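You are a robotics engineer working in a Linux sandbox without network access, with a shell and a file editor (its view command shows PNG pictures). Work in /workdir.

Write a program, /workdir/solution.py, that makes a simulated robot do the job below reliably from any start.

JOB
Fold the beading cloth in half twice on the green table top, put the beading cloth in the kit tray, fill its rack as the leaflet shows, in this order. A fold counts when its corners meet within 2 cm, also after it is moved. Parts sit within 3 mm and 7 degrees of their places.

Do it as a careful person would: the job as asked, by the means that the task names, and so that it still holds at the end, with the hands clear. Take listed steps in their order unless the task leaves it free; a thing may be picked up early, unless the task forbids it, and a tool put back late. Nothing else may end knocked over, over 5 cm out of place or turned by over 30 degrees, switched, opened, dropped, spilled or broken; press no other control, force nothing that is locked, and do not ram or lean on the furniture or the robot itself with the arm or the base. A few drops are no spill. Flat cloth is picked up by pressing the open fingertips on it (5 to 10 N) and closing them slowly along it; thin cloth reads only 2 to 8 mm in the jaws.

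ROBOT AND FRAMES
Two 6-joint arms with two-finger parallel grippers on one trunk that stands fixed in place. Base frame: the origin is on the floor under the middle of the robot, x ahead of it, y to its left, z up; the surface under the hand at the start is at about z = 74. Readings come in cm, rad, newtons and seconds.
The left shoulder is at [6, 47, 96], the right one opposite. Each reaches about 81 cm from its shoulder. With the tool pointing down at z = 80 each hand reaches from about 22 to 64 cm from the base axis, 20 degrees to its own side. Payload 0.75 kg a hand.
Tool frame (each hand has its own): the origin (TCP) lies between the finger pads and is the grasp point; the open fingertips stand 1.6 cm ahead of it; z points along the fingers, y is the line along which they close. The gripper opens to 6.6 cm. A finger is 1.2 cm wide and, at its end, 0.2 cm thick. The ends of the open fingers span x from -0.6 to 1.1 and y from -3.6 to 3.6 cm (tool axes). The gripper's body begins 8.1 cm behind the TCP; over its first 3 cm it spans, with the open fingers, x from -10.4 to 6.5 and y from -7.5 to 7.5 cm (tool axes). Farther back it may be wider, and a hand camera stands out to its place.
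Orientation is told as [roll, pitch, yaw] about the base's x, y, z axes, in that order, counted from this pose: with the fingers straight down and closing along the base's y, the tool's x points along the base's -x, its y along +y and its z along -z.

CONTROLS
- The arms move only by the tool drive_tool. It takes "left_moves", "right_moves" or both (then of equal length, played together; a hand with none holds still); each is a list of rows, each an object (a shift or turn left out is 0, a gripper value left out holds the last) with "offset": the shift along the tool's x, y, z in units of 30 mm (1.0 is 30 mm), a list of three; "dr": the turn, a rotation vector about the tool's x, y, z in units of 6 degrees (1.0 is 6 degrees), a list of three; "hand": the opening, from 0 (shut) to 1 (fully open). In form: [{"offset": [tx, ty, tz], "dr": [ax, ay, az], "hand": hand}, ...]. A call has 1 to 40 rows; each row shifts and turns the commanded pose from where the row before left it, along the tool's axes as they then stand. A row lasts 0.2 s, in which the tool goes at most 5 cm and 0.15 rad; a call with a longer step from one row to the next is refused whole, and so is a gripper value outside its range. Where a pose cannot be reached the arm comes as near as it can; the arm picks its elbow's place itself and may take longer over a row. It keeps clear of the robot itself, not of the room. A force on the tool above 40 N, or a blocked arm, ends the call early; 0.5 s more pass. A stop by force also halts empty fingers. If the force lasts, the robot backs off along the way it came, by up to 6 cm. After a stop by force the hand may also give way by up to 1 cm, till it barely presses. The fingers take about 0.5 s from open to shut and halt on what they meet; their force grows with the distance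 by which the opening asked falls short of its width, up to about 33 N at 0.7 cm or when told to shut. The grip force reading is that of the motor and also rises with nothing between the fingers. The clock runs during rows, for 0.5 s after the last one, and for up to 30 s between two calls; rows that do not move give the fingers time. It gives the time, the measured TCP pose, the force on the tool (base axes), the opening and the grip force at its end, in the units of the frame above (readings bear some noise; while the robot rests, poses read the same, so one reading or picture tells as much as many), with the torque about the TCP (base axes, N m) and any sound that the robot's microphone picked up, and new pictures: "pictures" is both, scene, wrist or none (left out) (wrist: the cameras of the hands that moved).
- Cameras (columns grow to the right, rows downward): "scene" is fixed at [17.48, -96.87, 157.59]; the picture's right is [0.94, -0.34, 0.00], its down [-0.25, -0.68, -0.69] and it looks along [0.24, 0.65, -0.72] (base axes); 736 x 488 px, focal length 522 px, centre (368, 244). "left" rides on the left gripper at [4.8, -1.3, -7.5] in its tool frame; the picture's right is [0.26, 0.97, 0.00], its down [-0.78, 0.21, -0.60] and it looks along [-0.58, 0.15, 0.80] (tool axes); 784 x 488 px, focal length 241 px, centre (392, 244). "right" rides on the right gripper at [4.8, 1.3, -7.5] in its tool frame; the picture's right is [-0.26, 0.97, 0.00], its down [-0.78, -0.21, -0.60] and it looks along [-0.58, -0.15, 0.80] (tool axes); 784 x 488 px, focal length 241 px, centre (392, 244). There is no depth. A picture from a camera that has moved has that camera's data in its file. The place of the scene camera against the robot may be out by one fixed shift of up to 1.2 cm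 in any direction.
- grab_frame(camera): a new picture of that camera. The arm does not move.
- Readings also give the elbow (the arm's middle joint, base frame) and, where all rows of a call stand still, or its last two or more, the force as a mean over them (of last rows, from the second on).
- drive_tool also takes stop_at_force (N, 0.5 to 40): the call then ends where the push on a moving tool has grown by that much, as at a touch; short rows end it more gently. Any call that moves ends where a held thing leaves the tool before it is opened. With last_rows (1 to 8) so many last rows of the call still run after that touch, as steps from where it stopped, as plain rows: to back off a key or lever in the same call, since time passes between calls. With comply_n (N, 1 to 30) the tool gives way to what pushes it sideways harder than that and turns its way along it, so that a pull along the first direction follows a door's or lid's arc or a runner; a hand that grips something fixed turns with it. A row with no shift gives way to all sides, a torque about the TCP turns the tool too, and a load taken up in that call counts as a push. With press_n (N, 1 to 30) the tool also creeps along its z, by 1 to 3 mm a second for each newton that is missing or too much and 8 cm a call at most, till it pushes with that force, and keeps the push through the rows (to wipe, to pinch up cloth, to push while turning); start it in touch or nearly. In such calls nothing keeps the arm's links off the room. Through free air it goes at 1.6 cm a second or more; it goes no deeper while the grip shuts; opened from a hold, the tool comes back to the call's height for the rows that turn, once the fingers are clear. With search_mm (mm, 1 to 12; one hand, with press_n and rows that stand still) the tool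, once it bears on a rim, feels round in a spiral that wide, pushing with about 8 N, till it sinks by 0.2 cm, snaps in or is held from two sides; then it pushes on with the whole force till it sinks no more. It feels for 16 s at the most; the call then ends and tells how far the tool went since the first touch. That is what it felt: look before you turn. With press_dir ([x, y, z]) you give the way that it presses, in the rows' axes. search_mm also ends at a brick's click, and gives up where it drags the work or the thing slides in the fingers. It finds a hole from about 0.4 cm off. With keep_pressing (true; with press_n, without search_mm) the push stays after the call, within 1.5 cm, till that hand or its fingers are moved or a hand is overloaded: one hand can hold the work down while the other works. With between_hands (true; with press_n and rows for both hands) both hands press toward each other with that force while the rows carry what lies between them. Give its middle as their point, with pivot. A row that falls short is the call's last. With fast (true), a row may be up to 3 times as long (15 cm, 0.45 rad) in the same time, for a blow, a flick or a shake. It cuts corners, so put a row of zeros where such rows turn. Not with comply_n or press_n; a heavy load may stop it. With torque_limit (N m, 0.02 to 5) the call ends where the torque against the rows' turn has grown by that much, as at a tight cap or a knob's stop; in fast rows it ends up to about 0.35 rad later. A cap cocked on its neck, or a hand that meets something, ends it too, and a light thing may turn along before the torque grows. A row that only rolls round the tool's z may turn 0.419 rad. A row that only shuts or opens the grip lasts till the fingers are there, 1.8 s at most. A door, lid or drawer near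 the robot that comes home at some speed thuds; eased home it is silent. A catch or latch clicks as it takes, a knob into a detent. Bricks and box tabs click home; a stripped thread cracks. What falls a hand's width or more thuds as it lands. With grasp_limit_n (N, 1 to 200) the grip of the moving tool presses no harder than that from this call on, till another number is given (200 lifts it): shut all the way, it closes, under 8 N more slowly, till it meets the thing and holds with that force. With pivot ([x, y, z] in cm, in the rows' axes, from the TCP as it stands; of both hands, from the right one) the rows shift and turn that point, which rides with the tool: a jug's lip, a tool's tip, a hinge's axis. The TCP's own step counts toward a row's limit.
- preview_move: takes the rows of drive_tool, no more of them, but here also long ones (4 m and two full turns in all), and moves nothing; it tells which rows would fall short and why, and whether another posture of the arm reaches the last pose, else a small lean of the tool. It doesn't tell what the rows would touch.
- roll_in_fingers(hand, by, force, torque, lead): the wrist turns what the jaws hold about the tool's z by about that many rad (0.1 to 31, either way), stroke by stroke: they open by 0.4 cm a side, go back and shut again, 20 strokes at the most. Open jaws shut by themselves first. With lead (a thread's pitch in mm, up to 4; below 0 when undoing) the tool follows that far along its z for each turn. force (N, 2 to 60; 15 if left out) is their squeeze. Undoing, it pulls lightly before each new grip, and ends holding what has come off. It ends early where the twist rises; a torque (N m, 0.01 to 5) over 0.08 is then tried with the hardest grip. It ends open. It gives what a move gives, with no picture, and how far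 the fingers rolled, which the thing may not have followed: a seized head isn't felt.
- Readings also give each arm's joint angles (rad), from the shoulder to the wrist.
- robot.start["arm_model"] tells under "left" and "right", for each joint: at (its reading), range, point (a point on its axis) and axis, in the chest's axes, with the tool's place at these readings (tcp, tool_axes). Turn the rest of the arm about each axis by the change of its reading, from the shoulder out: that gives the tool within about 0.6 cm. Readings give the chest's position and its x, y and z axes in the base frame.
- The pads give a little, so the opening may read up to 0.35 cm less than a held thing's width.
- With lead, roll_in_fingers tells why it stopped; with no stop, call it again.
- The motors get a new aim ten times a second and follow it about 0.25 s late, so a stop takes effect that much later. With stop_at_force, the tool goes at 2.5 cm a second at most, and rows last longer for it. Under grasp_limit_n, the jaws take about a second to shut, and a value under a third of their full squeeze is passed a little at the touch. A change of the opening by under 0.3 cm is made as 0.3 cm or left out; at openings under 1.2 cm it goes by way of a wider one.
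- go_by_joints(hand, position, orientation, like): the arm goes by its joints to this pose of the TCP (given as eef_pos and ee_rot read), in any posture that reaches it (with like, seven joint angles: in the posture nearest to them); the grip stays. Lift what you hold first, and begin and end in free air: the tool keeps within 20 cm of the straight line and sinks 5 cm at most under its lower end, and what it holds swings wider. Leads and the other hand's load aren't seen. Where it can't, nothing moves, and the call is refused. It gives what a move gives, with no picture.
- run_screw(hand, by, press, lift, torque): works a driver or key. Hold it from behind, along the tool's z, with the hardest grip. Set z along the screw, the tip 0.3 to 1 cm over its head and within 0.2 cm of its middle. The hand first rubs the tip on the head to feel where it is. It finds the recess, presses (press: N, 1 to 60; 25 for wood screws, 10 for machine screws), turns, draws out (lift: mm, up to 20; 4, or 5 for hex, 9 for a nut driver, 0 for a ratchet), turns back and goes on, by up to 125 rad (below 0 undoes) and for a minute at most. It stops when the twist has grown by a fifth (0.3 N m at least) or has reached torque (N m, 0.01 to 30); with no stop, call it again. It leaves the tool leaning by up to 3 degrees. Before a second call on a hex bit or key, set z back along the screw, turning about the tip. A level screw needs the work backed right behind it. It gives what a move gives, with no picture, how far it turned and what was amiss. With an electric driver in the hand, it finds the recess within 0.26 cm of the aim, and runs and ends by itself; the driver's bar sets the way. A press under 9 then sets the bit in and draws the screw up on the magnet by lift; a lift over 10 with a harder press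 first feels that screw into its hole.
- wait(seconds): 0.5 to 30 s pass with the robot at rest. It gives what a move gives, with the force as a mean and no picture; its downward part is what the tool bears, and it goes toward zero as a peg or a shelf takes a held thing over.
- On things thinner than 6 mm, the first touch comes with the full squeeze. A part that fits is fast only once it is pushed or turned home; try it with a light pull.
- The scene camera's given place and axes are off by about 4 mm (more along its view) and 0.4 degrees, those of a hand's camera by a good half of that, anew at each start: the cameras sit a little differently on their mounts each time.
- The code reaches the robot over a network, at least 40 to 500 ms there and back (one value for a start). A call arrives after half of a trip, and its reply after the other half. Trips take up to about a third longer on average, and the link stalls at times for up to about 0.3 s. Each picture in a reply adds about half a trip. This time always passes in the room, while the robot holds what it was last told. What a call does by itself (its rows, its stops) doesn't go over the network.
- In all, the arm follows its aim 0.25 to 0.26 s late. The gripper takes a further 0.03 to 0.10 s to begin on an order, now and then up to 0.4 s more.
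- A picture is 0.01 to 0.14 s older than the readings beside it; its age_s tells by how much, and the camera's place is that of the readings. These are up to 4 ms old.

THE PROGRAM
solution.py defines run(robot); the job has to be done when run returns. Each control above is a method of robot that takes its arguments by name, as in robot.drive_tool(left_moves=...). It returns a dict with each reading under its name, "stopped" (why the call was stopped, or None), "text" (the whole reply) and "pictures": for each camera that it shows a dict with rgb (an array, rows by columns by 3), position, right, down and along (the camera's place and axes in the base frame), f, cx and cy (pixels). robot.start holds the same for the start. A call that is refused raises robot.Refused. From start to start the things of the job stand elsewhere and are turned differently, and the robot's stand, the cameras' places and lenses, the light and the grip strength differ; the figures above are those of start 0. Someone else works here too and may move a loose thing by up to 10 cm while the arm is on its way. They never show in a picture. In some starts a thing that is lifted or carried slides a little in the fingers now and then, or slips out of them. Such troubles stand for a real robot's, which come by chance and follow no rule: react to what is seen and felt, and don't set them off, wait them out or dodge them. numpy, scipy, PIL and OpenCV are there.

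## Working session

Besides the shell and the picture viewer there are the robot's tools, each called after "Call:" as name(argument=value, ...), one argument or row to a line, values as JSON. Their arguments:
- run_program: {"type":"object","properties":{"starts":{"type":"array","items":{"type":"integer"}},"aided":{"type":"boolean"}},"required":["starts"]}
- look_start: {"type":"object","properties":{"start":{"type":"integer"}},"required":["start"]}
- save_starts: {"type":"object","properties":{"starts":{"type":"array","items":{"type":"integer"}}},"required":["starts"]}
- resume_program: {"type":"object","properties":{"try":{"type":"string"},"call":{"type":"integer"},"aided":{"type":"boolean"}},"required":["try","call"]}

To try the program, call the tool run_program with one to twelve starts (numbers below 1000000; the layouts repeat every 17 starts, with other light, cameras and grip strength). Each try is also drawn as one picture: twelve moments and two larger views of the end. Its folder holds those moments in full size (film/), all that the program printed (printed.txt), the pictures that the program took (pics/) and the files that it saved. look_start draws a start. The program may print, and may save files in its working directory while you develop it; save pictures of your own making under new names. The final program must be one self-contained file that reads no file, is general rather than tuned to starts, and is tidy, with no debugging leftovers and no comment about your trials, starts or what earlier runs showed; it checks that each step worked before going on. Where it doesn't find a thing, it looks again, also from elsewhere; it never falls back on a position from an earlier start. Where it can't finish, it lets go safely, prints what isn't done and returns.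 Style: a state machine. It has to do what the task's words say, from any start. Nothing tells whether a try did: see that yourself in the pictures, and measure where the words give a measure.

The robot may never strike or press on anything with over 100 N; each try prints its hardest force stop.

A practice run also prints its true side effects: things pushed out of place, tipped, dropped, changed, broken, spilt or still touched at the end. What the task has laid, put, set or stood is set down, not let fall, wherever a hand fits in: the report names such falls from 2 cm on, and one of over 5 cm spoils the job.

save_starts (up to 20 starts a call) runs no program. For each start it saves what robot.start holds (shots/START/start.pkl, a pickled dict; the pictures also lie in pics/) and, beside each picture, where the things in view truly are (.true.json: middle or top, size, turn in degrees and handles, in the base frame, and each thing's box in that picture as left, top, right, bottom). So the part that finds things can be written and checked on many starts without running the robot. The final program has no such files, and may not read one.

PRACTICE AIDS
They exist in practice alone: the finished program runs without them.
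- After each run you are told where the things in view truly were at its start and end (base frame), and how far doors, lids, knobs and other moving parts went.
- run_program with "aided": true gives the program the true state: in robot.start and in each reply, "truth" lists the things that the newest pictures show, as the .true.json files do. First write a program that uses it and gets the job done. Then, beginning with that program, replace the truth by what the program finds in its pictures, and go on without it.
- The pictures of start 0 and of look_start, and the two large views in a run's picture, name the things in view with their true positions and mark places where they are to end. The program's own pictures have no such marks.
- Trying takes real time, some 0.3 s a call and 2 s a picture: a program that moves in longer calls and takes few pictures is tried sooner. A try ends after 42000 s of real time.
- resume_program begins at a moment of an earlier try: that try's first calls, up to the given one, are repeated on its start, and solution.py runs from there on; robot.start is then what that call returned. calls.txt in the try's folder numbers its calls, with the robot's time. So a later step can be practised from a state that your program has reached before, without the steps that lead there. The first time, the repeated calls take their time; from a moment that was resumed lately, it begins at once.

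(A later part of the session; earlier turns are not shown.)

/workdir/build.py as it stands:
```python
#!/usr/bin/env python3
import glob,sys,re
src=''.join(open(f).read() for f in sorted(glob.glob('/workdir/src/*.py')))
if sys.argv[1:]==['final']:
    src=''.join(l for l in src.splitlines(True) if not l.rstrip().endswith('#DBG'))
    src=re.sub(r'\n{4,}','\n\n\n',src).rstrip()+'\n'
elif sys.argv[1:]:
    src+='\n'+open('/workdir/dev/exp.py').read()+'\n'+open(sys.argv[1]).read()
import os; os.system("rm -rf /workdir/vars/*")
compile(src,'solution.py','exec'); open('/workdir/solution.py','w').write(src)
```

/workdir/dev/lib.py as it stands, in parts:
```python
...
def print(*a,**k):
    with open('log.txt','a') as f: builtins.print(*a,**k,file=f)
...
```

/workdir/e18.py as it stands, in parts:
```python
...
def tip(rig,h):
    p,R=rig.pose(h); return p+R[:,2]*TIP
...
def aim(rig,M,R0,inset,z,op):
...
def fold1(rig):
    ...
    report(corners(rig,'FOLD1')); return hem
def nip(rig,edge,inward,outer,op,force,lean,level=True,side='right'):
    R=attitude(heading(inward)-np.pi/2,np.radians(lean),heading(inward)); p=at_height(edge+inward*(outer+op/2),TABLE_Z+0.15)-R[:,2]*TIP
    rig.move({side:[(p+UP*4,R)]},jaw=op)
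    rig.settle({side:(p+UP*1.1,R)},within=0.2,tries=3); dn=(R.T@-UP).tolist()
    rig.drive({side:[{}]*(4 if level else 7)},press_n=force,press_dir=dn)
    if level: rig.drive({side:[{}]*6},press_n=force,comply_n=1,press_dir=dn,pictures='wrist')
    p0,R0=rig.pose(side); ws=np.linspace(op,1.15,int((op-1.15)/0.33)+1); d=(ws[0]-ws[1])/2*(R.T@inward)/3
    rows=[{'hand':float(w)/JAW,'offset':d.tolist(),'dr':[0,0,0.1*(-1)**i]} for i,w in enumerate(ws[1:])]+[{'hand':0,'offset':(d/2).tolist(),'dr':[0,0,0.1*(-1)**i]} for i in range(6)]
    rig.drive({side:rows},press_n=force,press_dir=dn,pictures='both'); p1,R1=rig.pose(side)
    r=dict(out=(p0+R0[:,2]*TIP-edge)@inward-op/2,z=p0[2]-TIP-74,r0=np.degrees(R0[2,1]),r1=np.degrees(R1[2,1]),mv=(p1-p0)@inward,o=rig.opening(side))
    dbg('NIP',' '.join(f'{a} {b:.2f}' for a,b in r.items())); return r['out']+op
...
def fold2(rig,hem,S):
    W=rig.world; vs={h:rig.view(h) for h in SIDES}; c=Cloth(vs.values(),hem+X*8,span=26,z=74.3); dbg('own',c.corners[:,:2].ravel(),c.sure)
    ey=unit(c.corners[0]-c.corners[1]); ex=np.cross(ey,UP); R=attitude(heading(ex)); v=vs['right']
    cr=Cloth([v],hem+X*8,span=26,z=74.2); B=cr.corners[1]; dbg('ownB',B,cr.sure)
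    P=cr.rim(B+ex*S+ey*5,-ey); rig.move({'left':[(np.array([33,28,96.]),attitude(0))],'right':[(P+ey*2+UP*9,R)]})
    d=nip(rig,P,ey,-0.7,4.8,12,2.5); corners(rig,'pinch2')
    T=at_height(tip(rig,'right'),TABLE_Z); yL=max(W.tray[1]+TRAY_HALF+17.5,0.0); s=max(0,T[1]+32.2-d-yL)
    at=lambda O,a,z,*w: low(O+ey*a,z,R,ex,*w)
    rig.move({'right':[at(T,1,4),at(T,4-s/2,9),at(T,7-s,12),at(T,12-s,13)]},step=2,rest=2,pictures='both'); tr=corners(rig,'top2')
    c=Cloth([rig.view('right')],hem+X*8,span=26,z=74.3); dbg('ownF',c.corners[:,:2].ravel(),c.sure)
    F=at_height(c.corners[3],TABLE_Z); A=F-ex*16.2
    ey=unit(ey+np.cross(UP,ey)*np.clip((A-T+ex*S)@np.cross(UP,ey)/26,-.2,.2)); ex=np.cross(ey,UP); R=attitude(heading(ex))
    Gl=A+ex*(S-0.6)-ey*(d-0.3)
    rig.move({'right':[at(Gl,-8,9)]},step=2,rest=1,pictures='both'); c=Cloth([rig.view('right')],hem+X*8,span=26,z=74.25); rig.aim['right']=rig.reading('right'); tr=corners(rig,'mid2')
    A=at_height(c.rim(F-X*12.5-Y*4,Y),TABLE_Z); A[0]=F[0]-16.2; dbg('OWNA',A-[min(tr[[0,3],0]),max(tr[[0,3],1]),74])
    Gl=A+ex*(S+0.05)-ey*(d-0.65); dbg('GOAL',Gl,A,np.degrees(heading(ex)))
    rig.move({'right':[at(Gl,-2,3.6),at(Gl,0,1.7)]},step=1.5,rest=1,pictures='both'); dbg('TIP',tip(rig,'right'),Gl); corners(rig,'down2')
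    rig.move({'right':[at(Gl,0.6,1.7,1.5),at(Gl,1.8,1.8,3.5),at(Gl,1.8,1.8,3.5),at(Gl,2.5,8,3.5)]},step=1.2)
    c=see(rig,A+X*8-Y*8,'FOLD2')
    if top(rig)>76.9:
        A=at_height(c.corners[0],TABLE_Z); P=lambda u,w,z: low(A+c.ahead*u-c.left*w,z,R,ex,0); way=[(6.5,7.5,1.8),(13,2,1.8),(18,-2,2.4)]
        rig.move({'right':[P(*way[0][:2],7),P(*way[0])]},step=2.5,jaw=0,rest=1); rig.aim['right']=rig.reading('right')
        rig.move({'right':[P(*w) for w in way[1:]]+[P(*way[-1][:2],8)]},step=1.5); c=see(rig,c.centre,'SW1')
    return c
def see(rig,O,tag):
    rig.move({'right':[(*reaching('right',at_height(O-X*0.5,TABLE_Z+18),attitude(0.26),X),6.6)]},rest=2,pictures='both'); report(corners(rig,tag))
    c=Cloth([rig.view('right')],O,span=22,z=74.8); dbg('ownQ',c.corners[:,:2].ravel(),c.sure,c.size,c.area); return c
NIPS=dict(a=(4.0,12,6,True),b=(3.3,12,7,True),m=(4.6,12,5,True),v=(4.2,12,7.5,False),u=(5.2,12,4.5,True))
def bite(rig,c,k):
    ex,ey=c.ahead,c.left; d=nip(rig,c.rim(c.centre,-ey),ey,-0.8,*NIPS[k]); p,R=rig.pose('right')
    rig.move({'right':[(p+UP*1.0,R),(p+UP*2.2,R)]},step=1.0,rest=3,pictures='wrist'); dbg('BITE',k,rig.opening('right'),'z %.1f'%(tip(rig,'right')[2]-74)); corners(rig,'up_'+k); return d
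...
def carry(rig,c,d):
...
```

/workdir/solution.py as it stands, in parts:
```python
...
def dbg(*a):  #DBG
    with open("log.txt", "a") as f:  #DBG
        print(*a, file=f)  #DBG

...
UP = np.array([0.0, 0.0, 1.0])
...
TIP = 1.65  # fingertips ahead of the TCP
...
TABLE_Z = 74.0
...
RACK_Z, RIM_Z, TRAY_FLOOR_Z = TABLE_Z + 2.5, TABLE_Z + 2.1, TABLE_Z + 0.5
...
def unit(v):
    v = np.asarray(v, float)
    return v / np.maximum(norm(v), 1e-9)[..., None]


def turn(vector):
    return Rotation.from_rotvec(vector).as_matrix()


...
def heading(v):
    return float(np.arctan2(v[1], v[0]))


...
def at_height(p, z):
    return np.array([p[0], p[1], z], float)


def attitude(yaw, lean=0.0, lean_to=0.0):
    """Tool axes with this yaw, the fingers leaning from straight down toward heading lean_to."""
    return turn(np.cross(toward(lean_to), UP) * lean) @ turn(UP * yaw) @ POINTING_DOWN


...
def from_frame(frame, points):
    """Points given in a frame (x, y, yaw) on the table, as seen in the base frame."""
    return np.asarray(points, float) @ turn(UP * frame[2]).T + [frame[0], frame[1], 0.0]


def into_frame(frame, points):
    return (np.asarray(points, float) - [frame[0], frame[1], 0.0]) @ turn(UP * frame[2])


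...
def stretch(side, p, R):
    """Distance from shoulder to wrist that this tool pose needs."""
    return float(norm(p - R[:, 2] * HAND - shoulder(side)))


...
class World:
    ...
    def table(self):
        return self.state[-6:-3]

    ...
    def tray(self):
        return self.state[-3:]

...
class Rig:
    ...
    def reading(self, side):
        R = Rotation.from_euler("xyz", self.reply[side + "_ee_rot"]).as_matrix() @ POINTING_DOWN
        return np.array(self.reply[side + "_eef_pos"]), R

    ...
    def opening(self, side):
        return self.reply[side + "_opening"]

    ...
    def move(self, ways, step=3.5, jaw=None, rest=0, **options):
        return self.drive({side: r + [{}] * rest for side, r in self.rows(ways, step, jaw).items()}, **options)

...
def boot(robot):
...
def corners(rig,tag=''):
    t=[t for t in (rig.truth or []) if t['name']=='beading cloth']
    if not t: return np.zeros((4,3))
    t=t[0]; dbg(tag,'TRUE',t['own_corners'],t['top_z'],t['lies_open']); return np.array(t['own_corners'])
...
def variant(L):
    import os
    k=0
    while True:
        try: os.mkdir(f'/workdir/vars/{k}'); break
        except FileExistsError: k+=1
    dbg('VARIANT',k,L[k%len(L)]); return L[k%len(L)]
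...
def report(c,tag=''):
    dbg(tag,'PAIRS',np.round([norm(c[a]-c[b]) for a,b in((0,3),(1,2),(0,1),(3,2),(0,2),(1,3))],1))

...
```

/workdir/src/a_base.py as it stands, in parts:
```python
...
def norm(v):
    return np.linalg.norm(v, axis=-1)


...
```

```bash
cd /workdir; cat > s2.py <<'E'
import sys,glob,re,ast,numpy as np
# compact: per tag (AD_y BC_y | e_x e_y)
for d in sorted(glob.glob(f'/workdir/runs/{sys.argv[1]}_*'),key=lambda s:int(s.split('start')[-1].split('_')[0])):
    out=[d.split('start')[-1]]
    for l in open(d+'/log.txt').read().splitlines():
        if l.startswith('VARIANT'): out.append(l.split(' ',2)[2])
        if l.startswith('CRASH'): out.append(l[-200:])
        if l.startswith('BITE'): out.append('\n     *'+l[5:])
        m=re.match(r'(.*) TRUE (\[\[.*\]\]) (\S+) (\S+)',l)
        if m and re.fullmatch(sys.argv[2],m[1]):
            c=np.array(ast.literal_eval(m[2])); P=[np.linalg.norm(c[a]-c[b]) for a,b in((0,3),(1,2),(0,1),(3,2),(0,2),(1,3))]; e=(c[1]+c[2]-c[0]-c[3])/2
            out.append(f'{m[1][:5]}({c[0,1]-c[3,1]:.1f} {c[1,1]-c[2,1]:.1f}|{e[0]:.1f} {e[1]:.1f}|{max(P):.1f})')
    print(*out)
E
python3 s2.py 025 'FOLD2|SW1|up_.|after_.|carry|over|END'
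```

```text
34 vma FOLD2(0.8 0.4|0.2 0.6|1.2) 
     *v 0.34 z 1.2 up_v(0.9 0.4|0.1 -0.0|1.0) after(0.9 0.3|0.1 -0.0|1.0) 
     *m 0.37 z 0.3 up_m(0.9 0.3|0.0 0.0|0.9) after(0.8 0.2|0.0 -0.1|0.8) 
     *a 0.61 z 0.3 up_a(0.9 0.2|0.0 -0.1|0.9) after(0.9 0.2|-0.1 -0.1|0.9) 
     *b 0.41 z 0.6 up_b(0.9 1.1|-0.4 -0.7|2.0) carry(0.7 2.1|-0.1 -1.1|2.5) over(0.2 2.2|-0.8 -1.4|3.0) END(0.2 1.9|-0.7 -1.2|2.7)
35 bva FOLD2(0.8 0.5|0.7 0.2|1.1) 
     *b 0.28 z 0.6 up_b(0.9 1.4|0.4 -0.4|1.6) after(0.9 1.2|0.3 -0.3|1.5) 
     *v 0.32 z 0.5 up_v(1.0 1.5|0.1 -0.7|2.0) after(0.9 1.6|-0.0 -0.9|2.2) 
     *a 0.32 z 0.5 up_a(0.9 1.8|0.0 -0.9|2.3) carry(0.7 4.2|-0.1 -2.0|4.4) over(0.5 4.2|-1.1 -2.2|5.1) END(0.5 4.1|-1.1 -2.3|5.1)
36 abm FOLD2(1.0 0.5|0.4 0.8|1.6) 
     *a 0.3 z 0.5 up_a(1.0 0.7|0.4 0.6|1.5) after(1.0 0.7|0.4 0.5|1.5) 
     *b 0.8 z 0.5 up_b(0.9 0.7|0.4 0.3|1.2) after(1.0 0.8|0.4 0.2|1.2) 
     *m 0.72 z 0.4 up_m(0.9 1.0|0.2 -0.1|1.1) after(0.9 0.9|0.1 -0.2|1.2) 
     *b 0.91 z 0.4 up_b(0.9 1.0|0.0 -0.3|1.4) after(0.9 0.9|-0.1 -0.4|1.5)
37 bam FOLD2(0.8 0.3|0.6 1.0|1.7) SW1(0.8 0.3|0.6 1.0|1.7) 
     *b 0.62 z 0.6 up_b(0.8 1.5|0.1 0.4|1.6) after(0.8 1.3|-0.1 0.2|1.6) 
     *a 0.38 z 1.0 up_a(0.8 1.3|-0.1 0.3|1.5) after(0.8 1.6|-0.2 -0.0|1.9) 
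     *m 0.86 z 0.5 up_m(0.8 1.9|-0.1 -0.2|2.2) after(0.9 2.0|-0.2 -0.3|2.3) 
     *b 0.3 z 0.6 up_b(0.9 3.2|-0.4 -0.9|3.5) carry(0.6 4.5|-0.2 -1.8|4.6) over(0.2 4.4|-0.7 -2.2|4.9) END(0.3 4.4|-0.7 -2.1|4.9)
39 avb FOLD2(0.9 0.5|0.4 0.3|1.1) 
     *a 0.38 z 1.0 up_a(0.9 0.7|0.5 0.1|1.1) after(0.9 0.9|0.3 -0.1|1.1) 
     *v 0.32 z 0.7 up_v(1.0 0.9|0.3 -0.2|1.3) after(1.0 0.9|0.2 -0.2|1.3) 
     *b 0.34 z 0.6 up_b(0.9 1.1|0.3 -0.3|1.4) carry(0.8 1.8|0.2 -0.7|2.1) over(0.3 1.7|-0.0 -1.1|2.1) END(0.3 1.6|-0.1 -1.1|2.0)
40 mab FOLD2(0.8 0.5|0.8 0.9|1.6) 
     *m 0.79 z 0.3 up_m(0.9 1.1|0.7 0.6|1.7) after(1.0 1.3|0.7 0.4|1.7) 
     *a 0.86 z 0.3 up_a(1.0 1.3|0.7 0.3|1.7) after(1.0 1.4|0.7 0.2|1.7) 
     *b 0.83 z 0.3 up_b(1.0 1.4|0.6 0.1|1.6) after(1.0 1.4|0.6 0.0|1.7) 
     *b 0.29 z 0.4 up_b(1.0 1.6|0.5 -0.2|2.0) carry(0.9 2.1|0.7 -0.4|2.1) over(0.2 2.1|0.8 -1.0|2.2) END(0.2 1.9|0.8 -0.8|2.0)
41 mva FOLD2(0.8 0.4|0.6 0.2|1.1) 
     *m 0.84 z 0.6 up_m(0.9 0.8|0.8 0.1|1.4) after(0.9 1.6|0.4 -0.3|1.7) 
     *v 0.8 z 0.6 up_v(0.9 1.6|0.5 -0.3|1.7) after(1.0 2.0|0.3 -0.6|2.1) 
     *a 0.84 z 0.6 up_a(1.0 2.0|0.3 -0.6|2.1) after(0.9 2.2|0.2 -0.8|2.4) 
     *b 0.8 z 0.5 up_b(0.9 2.3|0.2 -0.7|2.5) after(0.9 2.1|0.2 -0.7|2.3)
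44 abv FOLD2(1.0 0.7|-0.2 1.2|2.2) 
     *a 0.34 z 0.8 up_a(1.0 1.1|-0.4 1.0|2.1) after(1.0 1.0|-0.4 1.0|2.0) 
     *b 0.32 z 0.6 up_b(0.9 1.5|-0.6 0.3|1.7) after(1.0 1.4|-0.6 0.5|1.8) 
     *v 0.4 z 0.5 up_v(1.0 1.4|-0.6 0.3|1.6) carry(0.6 1.6|-0.5 -0.2|1.6) over(0.0 1.4|-0.4 -0.6|1.6) END(0.0 1.4|-0.5 -0.5|1.6)
45 vab FOLD2(0.9 0.5|0.5 0.4|1.2) 
     *v 0.34 z 0.4 up_v(0.9 1.4|0.5 -0.2|1.6) after(0.9 1.4|0.3 -0.4|1.7) 
     *a 0.31 z 0.4 up_a(1.0 2.9|0.0 -1.2|3.1) after(0.9 2.8|-0.1 -1.1|3.1) 
     *b 0.86 z 0.3 up_b(0.9 2.8|-0.1 -1.1|3.1) after(1.0 2.8|-0.2 -1.2|3.2) 
     *b 0.29 z 0.5 up_b(0.9 4.2|-0.4 -2.0|4.7) carry(0.7 4.4|0.3 -1.8|4.5) over(0.2 4.3|-0.1 -2.3|4.5) END(0.2 4.2|-0.1 -2.2|4.5)
46 amb FOLD2(0.9 0.5|0.1 0.4|1.2) 
     *a 0.36 z 1.0 up_a(0.9 1.3|-0.1 -0.3|1.5) after(0.9 1.0|-0.1 -0.1|1.2) 
     *m 0.34 z 0.4 up_m(0.9 0.8|-0.2 -0.1|1.1) after(1.0 0.9|-0.2 -0.2|1.4) 
     *b 0.36 z 0.6 up_b(1.1 1.4|-0.5 -0.2|1.9) carry(1.0 2.0|-0.3 -0.8|2.4) over(0.5 2.3|-0.8 -1.3|3.0) END(0.5 2.1|-0.8 -1.3|2.9)
47 mba FOLD2(0.9 0.4|0.3 0.3|1.0) 
     *m 0.88 z 0.5 up_m(1.0 0.8|0.3 0.2|1.1) after(1.0 0.9|0.2 -0.0|1.1) 
     *b 0.34 z 0.6 up_b(1.0 1.1|0.1 -0.1|1.3) after(1.0 1.5|-0.0 -0.4|1.6) 
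     *a 0.83 z 0.5 up_a(1.0 1.4|-0.0 -0.4|1.7) after(1.0 1.7|-0.0 -0.6|1.9) 
     *b 0.75 z 0.4 up_b(1.0 1.7|0.0 -0.5|1.9) after(1.0 1.8|-0.1 -0.5|2.0)
48 bmv FOLD2(0.9 0.5|0.5 0.1|1.0) 
     *b 0.22 z 0.4 up_b(0.9 2.0|0.5 -0.6|2.2) after(0.9 1.8|0.3 -0.7|2.1) 
     *m 0.82 z 0.5 up_m(1.0 2.3|0.2 -0.9|2.6) after(0.9 2.5|-0.1 -1.0|2.8) 
     *v 0.82 z 0.4 up_v(1.0 2.5|-0.1 -1.0|2.9) after(0.9 2.4|-0.2 -1.1|2.9) 
     *b 0.32 z 0.5 up_b(1.0 3.7|-0.6 -1.7|4.5) carry(0.8 4.5|0.2 -1.8|4.5) over(0.7 4.6|-0.4 -2.0|5.0) END(0.8 4.5|-0.4 -2.1|5.0)
```

```bash
cd /workdir
sed -n '/def carry/,/def main/p' e11.py | cut -c1-240; python3 s2.py 018 'STROKED|pinch3|carry|over|END'; sed -n '/def carry/,/def main/p' e13.py | cut -c1-240; python3 s2.py 020 'FOLD2|pinch3|carry|over|END' | grep -v "1[0-9]\.[0-9])"
```

```text
def carry(rig,Gl,inset):
    W=rig.world; c=Cloth([rig.view('right')],Gl,span=22,z=74.6); dbg('ownF',c.corners[:,:2].ravel(),c.sure,c.size,c.area)
    ex,ey=c.ahead,c.left; R=attitude(heading(ex)); P=c.rim(c.centre,-ey)+ey*inset
    rig.move({'right':[(P+UP*7,R)]},jaw=4.2)
    gather(rig,{'right':(at_height(P,TABLE_Z+0.9+TIP),R)},4.2,9); report(corners(rig,'pinch3'))
    T=at_height(tip(rig,'right'),TABLE_Z); E=from_frame(W.tray,[20,-8.2+inset,TABLE_Z]); tx,ty=toward(W.tray[2]),toward(W.tray[2]+np.pi/2)
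    w=lambda p,z,a,*o:(p+UP*(z+TIP),attitude(a),*o); K=E+ty*17-tx*1.5; a=wrap(heading(K-T)+np.pi/2).clip(-0.6,0.6)
    rig.move({'right':[w(T,4,heading(ex)),w(T+(K-T)*0.4,8,a*0.6),w(K,8,a*0.5)]},step=2,rest=1,pictures='both'); report(corners(rig,'carry'))
    rig.move({'right':[w(E+ty*10,7,W.tray[2]),w(E+ty*4,5,W.tray[2])]},step=2,rest=1); rig.aim['right']=rig.reading('right')
    rig.move({'right':[w(E,2.6,W.tray[2])]},step=1.5,rest=1,pictures='both'); report(corners(rig,'over'))
    rig.move({'right':[w(E-ty*0.3,2.4,W.tray[2],1.5),w(E-ty*0.8,2.6,W.tray[2],4),w(E-ty*0.8,7,W.tray[2],4)]},step=1.5)
    rig.move({'right':[w(E-tx*6+ty*3,16,0,4.2)]},rest=2,pictures='both'); t=corners(rig,'END'); report(t); rig.view('right'); dbg('INTRAY',into_frame(W.tray,t)[:,:2].ravel())
def run(robot):
    V=variant([(1.1,True,2.0),(1.8,False,2.0),(1.1,False,4.0),(2.8,True,4.0)])
    rig=boot(robot); hem=fold1(rig,V[0],V[1]); Gl=fold2(rig,hem); carry(rig,Gl,V[2])
0 (1.1, True, 2.0) STROK(0.9 0.3|-0.8 -1.1|1.9) pinch(0.9 1.0|-0.8 -1.6|2.7)
1 (2.8, True, 4.0) STROK(3.6 0.4|0.2 0.3|3.7) pinch(3.5 0.7|0.4 0.4|3.6)
2 (1.8, False, 2.0) STROK(0.9 -2.7|3.2 -3.0|7.9) pinch(0.9 -2.6|3.2 -2.8|7.8)
3 (1.1, True, 2.0) STROK(0.9 0.7|0.2 -0.8|1.8) pinch(0.8 1.1|0.0 -0.9|2.0)
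6 (2.8, True, 4.0) STROK(1.8 3.4|0.1 0.2|4.8) pinch(1.8 4.8|0.6 -0.6|4.9)
7 (1.1, False, 4.0) STROK(0.9 0.2|-0.3 -1.6|2.3) pinch(0.9 1.3|0.3 -2.2|3.6)
10 (1.1, True, 2.0) STROK(0.9 0.8|0.1 -0.5|1.5) pinch(0.9 1.0|0.1 -0.5|1.7)
11 (1.8, False, 2.0) STROK(0.8 0.7|0.0 -0.8|1.8) pinch(0.8 1.6|-0.2 -1.3|2.6)
12 (2.8, True, 4.0) STROK(7.1 0.5|-1.8 1.5|9.0) pinch(6.9 1.3|-1.7 0.8|8.9)
13 (1.1, False, 4.0) STROK(1.1 0.7|-0.1 -0.6|1.8) pinch(1.1 2.3|0.2 -1.4|3.5)
14 (1.8, False, 2.0) STROK(0.8 0.3|-0.8 -1.5|2.1) pinch(0.9 0.7|-0.9 -1.8|2.7)
16 (1.1, False, 4.0) STROK(0.9 0.8|-0.4 -1.3|2.3) pinch(0.9 1.8|-0.1 -1.8|3.4)
def carry(rig,Gl,V):
    W=rig.world; tx,ty=toward(W.tray[2]),toward(W.tray[2]+np.pi/2); ty0=W.tray[2]
    for k in range(3):
        c=Cloth([rig.view('right')],Gl,span=22,z=74.8); dbg('ownQ',c.corners[:,:2].ravel(),c.sure,c.size,c.area); ex,ey=c.ahead,c.left; y0=0
        if V=='a': op,P,kw=5.0,c.rim(c.centre-ex*1.5,ey)-ey*2.2,dict(force=7,shift=-1.8,least=0.6,lev=6,comply=False)
        if V=='b': op,P,kw=4.2,c.rim(c.centre,-ey)+ey*4.6,dict(force=13,least=1.1,comply=False)
        if V=='c': op,P,kw=4.2,c.rim(c.centre,-ey)+ey*1.3,dict(force=9,least=0.9,comply=False,lev=0); y0=np.pi/2
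        R=attitude(heading(ex)+y0); kw['least']*=k<2
        rig.move({'right':[(P+UP*7,R)]},jaw=op)
        if gather(rig,{'right':(at_height(P,TABLE_Z+0.9+TIP),R)},op,**kw): break
        rig.go('right',c.centre+UP*16,attitude(0),rest=2,pictures='both'); report(corners(rig,'again3'))
    report(corners(rig,'pinch3')); T=at_height(tip(rig,'right'),TABLE_Z)
    w=lambda p,z,a,*o:(p+UP*(z+TIP),attitude(a+y0),*o)
    if V=='a':
        E=from_frame(W.tray,[18.5,3.7,TABLE_Z]); a=heading(ex)
        rig.move({'right':[w(T-ey*1,6,a),w(T-ey*4,13,a),w(T-ey*6,18,a),w(E+ty*6,18,ty0),w(E-ty*19,18,ty0),w(E-ty*19,14,ty0)]},step=3,rest=2,pictures='both'); report(corners(rig,'carry')); rig.aim['right']=rig.reading('right')
        rig.move({'right':[w(E-ty*11,12.5,ty0),w(E-ty*6,9,ty0),w(E-ty*2,4.5,ty0),w(E,2.2,ty0)]},step=1.8,rest=2,pictures='both'); report(corners(rig,'over'))
        rig.move({'right':[w(E+ty*0.3,2.2,ty0,2.2),w(E+ty*1.7,2.4,ty0,5),w(E+ty*1.7,7,ty0,5)]},step=1.3)
    else:
        E=from_frame(W.tray,[20,-8.2+(4.6 if V=='b' else 1.3),TABLE_Z]); K=E+ty*17+tx*0.5; a=np.clip(wrap(heading(K-T)+np.pi/2),-0.6,0.6)
        rig.move({'right':[w(T,4,heading(ex)),w(T+(K-T)*0.4,8,a*0.6),w(K,8,a*0.4)]},step=2,rest=1,pictures='both'); report(corners(rig,'carry'))
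        rig.move({'right':[w(E+ty*10,7,ty0),w(E+ty*4,5,ty0)]},step=2,rest=1); rig.aim['right']=rig.reading('right')
        rig.move({'right':[w(E,2.4,ty0)]},step=1.5,rest=1,pictures='both'); report(corners(rig,'over'))
        rig.move({'right':[w(E,2.2,ty0,2.2),w(E,2.4,ty0,4.5),w(E,7,ty0,4.5)]},step=1.3)
    rig.move({'right':[w(from_frame(W.tray,[18,-2,TABLE_Z]),16,-y0,4.2)]},rest=2,pictures='both'); t=corners(rig,'END'); report(t); rig.view('right'); dbg('INTRAY',into_frame(W.tray,t)[:,:2].ravel())
def main(robot):
34 b FOLD2(0.7 0.6|-0.5 0.2|1.2) pinch(0.8 0.6|1.9 0.5|2.5) carry(0.6 1.0|4.5 -3.9|6.5) over(0.0 0.7|1.6 -6.6|7.2) END(0.0 0.7|1.6 -6.5|7.1)
35 c FOLD2(0.5 0.4|-1.9 -1.0|2.3) pinch(0.6 0.8|-2.3 -1.3|3.1) carry(0.2 0.7|-1.2 -2.5|3.1) over(0.4 0.7|-2.0 -1.6|3.1) END(0.4 0.6|-2.0 -1.5|3.0)
41 c FOLD2(0.5 0.5|-1.1 -0.5|1.5) pinch(0.5 1.8|-2.1 -0.8|3.3) carry(0.4 3.2|-0.4 -2.5|4.4) over(0.6 3.2|-1.6 -2.2|4.4) END(0.6 2.7|-1.7 -1.8|4.0)
46 b FOLD2(0.7 0.7|0.4 -0.1|1.2) pinch(0.8 1.4|1.6 -1.2|2.9) carry(0.7 1.2|3.5 -5.3|7.3) over(0.4 1.2|1.8 -6.7|7.7) END(0.4 1.5|1.9 -6.9|8.0)
47 c FOLD2(0.6 1.1|0.2 -0.0|1.3) pinch(0.7 2.8|0.2 -1.2|3.0) carry(0.7 3.0|1.5 -0.8|4.2) over(1.0 3.3|0.5 -1.3|3.6) END(1.0 2.8|0.5 -1.1|3.1)
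49 a FOLD2(0.9 0.5|0.2 0.1|1.0) pinch(1.1 2.7|0.9 -2.6|5.9) carry(0.9 2.2|3.4 -15.2|23.0) over(0.9 1.0|2.8 3.1|5.4) END(0.8 0.2|1.8 3.8|4.6)
```

```bash
cd /workdir; python3 - <<'E'
s=open('e18.py').read()
s=s.replace("Gl=A+ex*(S+0.05)-ey*(d-0.65)","Gl=A+ex*(S-0.3)-ey*(d-0.5)")
s=s.replace("def nip(rig,edge,inward,outer,op,force,lean,level=True,side='right'):","def nip(rig,edge,inward,outer,op,force,lean,level=True,pace=0.33,floor=TABLE_Z,flip=0,side='right'):")
s=s.replace("R=attitude(heading(inward)-np.pi/2,np.radians(lean),heading(inward)); p=at_height(edge+inward*(outer+op/2),TABLE_Z+0.15)","R=attitude(heading(inward)-np.pi/2+flip*np.pi,np.radians(lean),heading(inward)); p=at_height(edge+inward*(outer+op/2),floor+0.15)")
s=s.replace("int((op-1.15)/0.33)","int((op-1.15)/pace)").replace("rig.move({side:[(p+UP*4,R)]},jaw=op)","rig.move({side:[(p+UP*10,R),(p+UP*4,R)]},jaw=op)")
s=s.replace("NIPS=dict(a=(4.0,12,6,True),b=(3.3,12,7,True),m=(4.6,12,5,True),v=(4.2,12,7.5,False),u=(5.2,12,4.5,True))","NIPS=dict(d=(6.5,12,3.5,True,0.33),f=(6.5,18,3.5,True,0.9))")
s=s[:s.index('def main')]+'''def corner_carry(rig,c,op,floor,flip):
    W=rig.world; n=unit(c.ahead-c.left); K=at_height(c.corners[0],floor)
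    d=nip(rig,K,n,-0.5,op,12,4.0,floor=floor,flip=1); report(corners(rig,'cnip')); T=at_height(tip(rig,'right'),floor)
    def w(p,z,m,lean=0,*o):
        R=attitude(heading(m)+np.pi/2,lean,heading(m)); return (p+UP*z-R[:,2]*TIP,R,*o)
    m=turn(UP*W.tray[2])@unit([1,-1,0]); C=from_frame(W.tray,[20,0,TRAY_FLOOR_Z]); L=22.9-d
    rig.move({'right':[w(T+n*0.5,4,n),w(T+n*4,11,n),w(T+n*10,17,n),w(T+n*15,22,n),w(T+n*15,25,n)]},step=2.2,rest=1,pictures='both'); dbg('BITE c',rig.opening('right')); report(corners(rig,'hang'))
    if flip:
        at=lambda s,z,*o: w(C+m*(s-11.4),z,m,0,*o); pre=[at(-7,L+5),at(-7,L+5),at(-7,L+1.5)]; way=[at(-3,L),at(2,L-2.5),at(7,L-6.5),at(12,L-11.5),at(L-2.5,3.3),at(L,1.5)]
    else:
        at=lambda s,z,*o: w(C+m*(11.4-s),z,m,0.25,*o); pre=[at(-1.5,L+5),at(-1.5,L+5),at(-1.5,L+1.5)]; way=[at(0.5,L-0.2),at(4,L-2.5),at(8,L-6.2),at(12,L-11),at(L-2.5,3.3),at(L,1.5)]
    rig.move({'right':pre},step=2.5,rest=3,pictures='both'); corners(rig,'pre'); rig.aim['right']=rig.reading('right')
    rig.move({'right':way},step=1.6,rest=1,pictures='both'); report(corners(rig,'over'))
    rig.move({'right':[at(L+0.6,1.5,1.5),at(L+1.8,1.7,3.8),at(L+1.8,1.7,3.8),at(L+2.3,9,3.8)]},step=1.2)
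    c=see(rig,from_frame(W.tray,[20,0,74]),'END'); dbg('INTRAY',into_frame(W.tray,corners(rig))[:,:2].ravel()); return c
def main(robot):
    rig=boot(robot); hem=fold1(rig); c=fold2(rig,hem,9.2)
    if stretch('right',at_height(c.corners[0],75.7),attitude(0))>57.8:
        k=variant('df'); d=bite(rig,c,k); carry(rig,c,d); c=see(rig,from_frame(rig.world.tray,[20,0,74]),'again'); corner_carry(rig,c,5.0,TRAY_FLOOR_Z,0)
    else:
        op,flip=[(5.0,0),(5.0,1),(6.2,0),(6.2,1)][int(abs(rig.world.table[2])*1e6)%4]; dbg('VARIANT 0',op,flip)
        c=corner_carry(rig,c,op,TABLE_Z,flip)
        if not flip: corner_carry(rig,c,11.2-op,TRAY_FLOOR_Z,0)
'''
open('e19.py','w').write(s)
E
./build.py e19.py && python3 -c "import ast;ast.parse(open('solution.py').read())"
```

```text
(no output)
```

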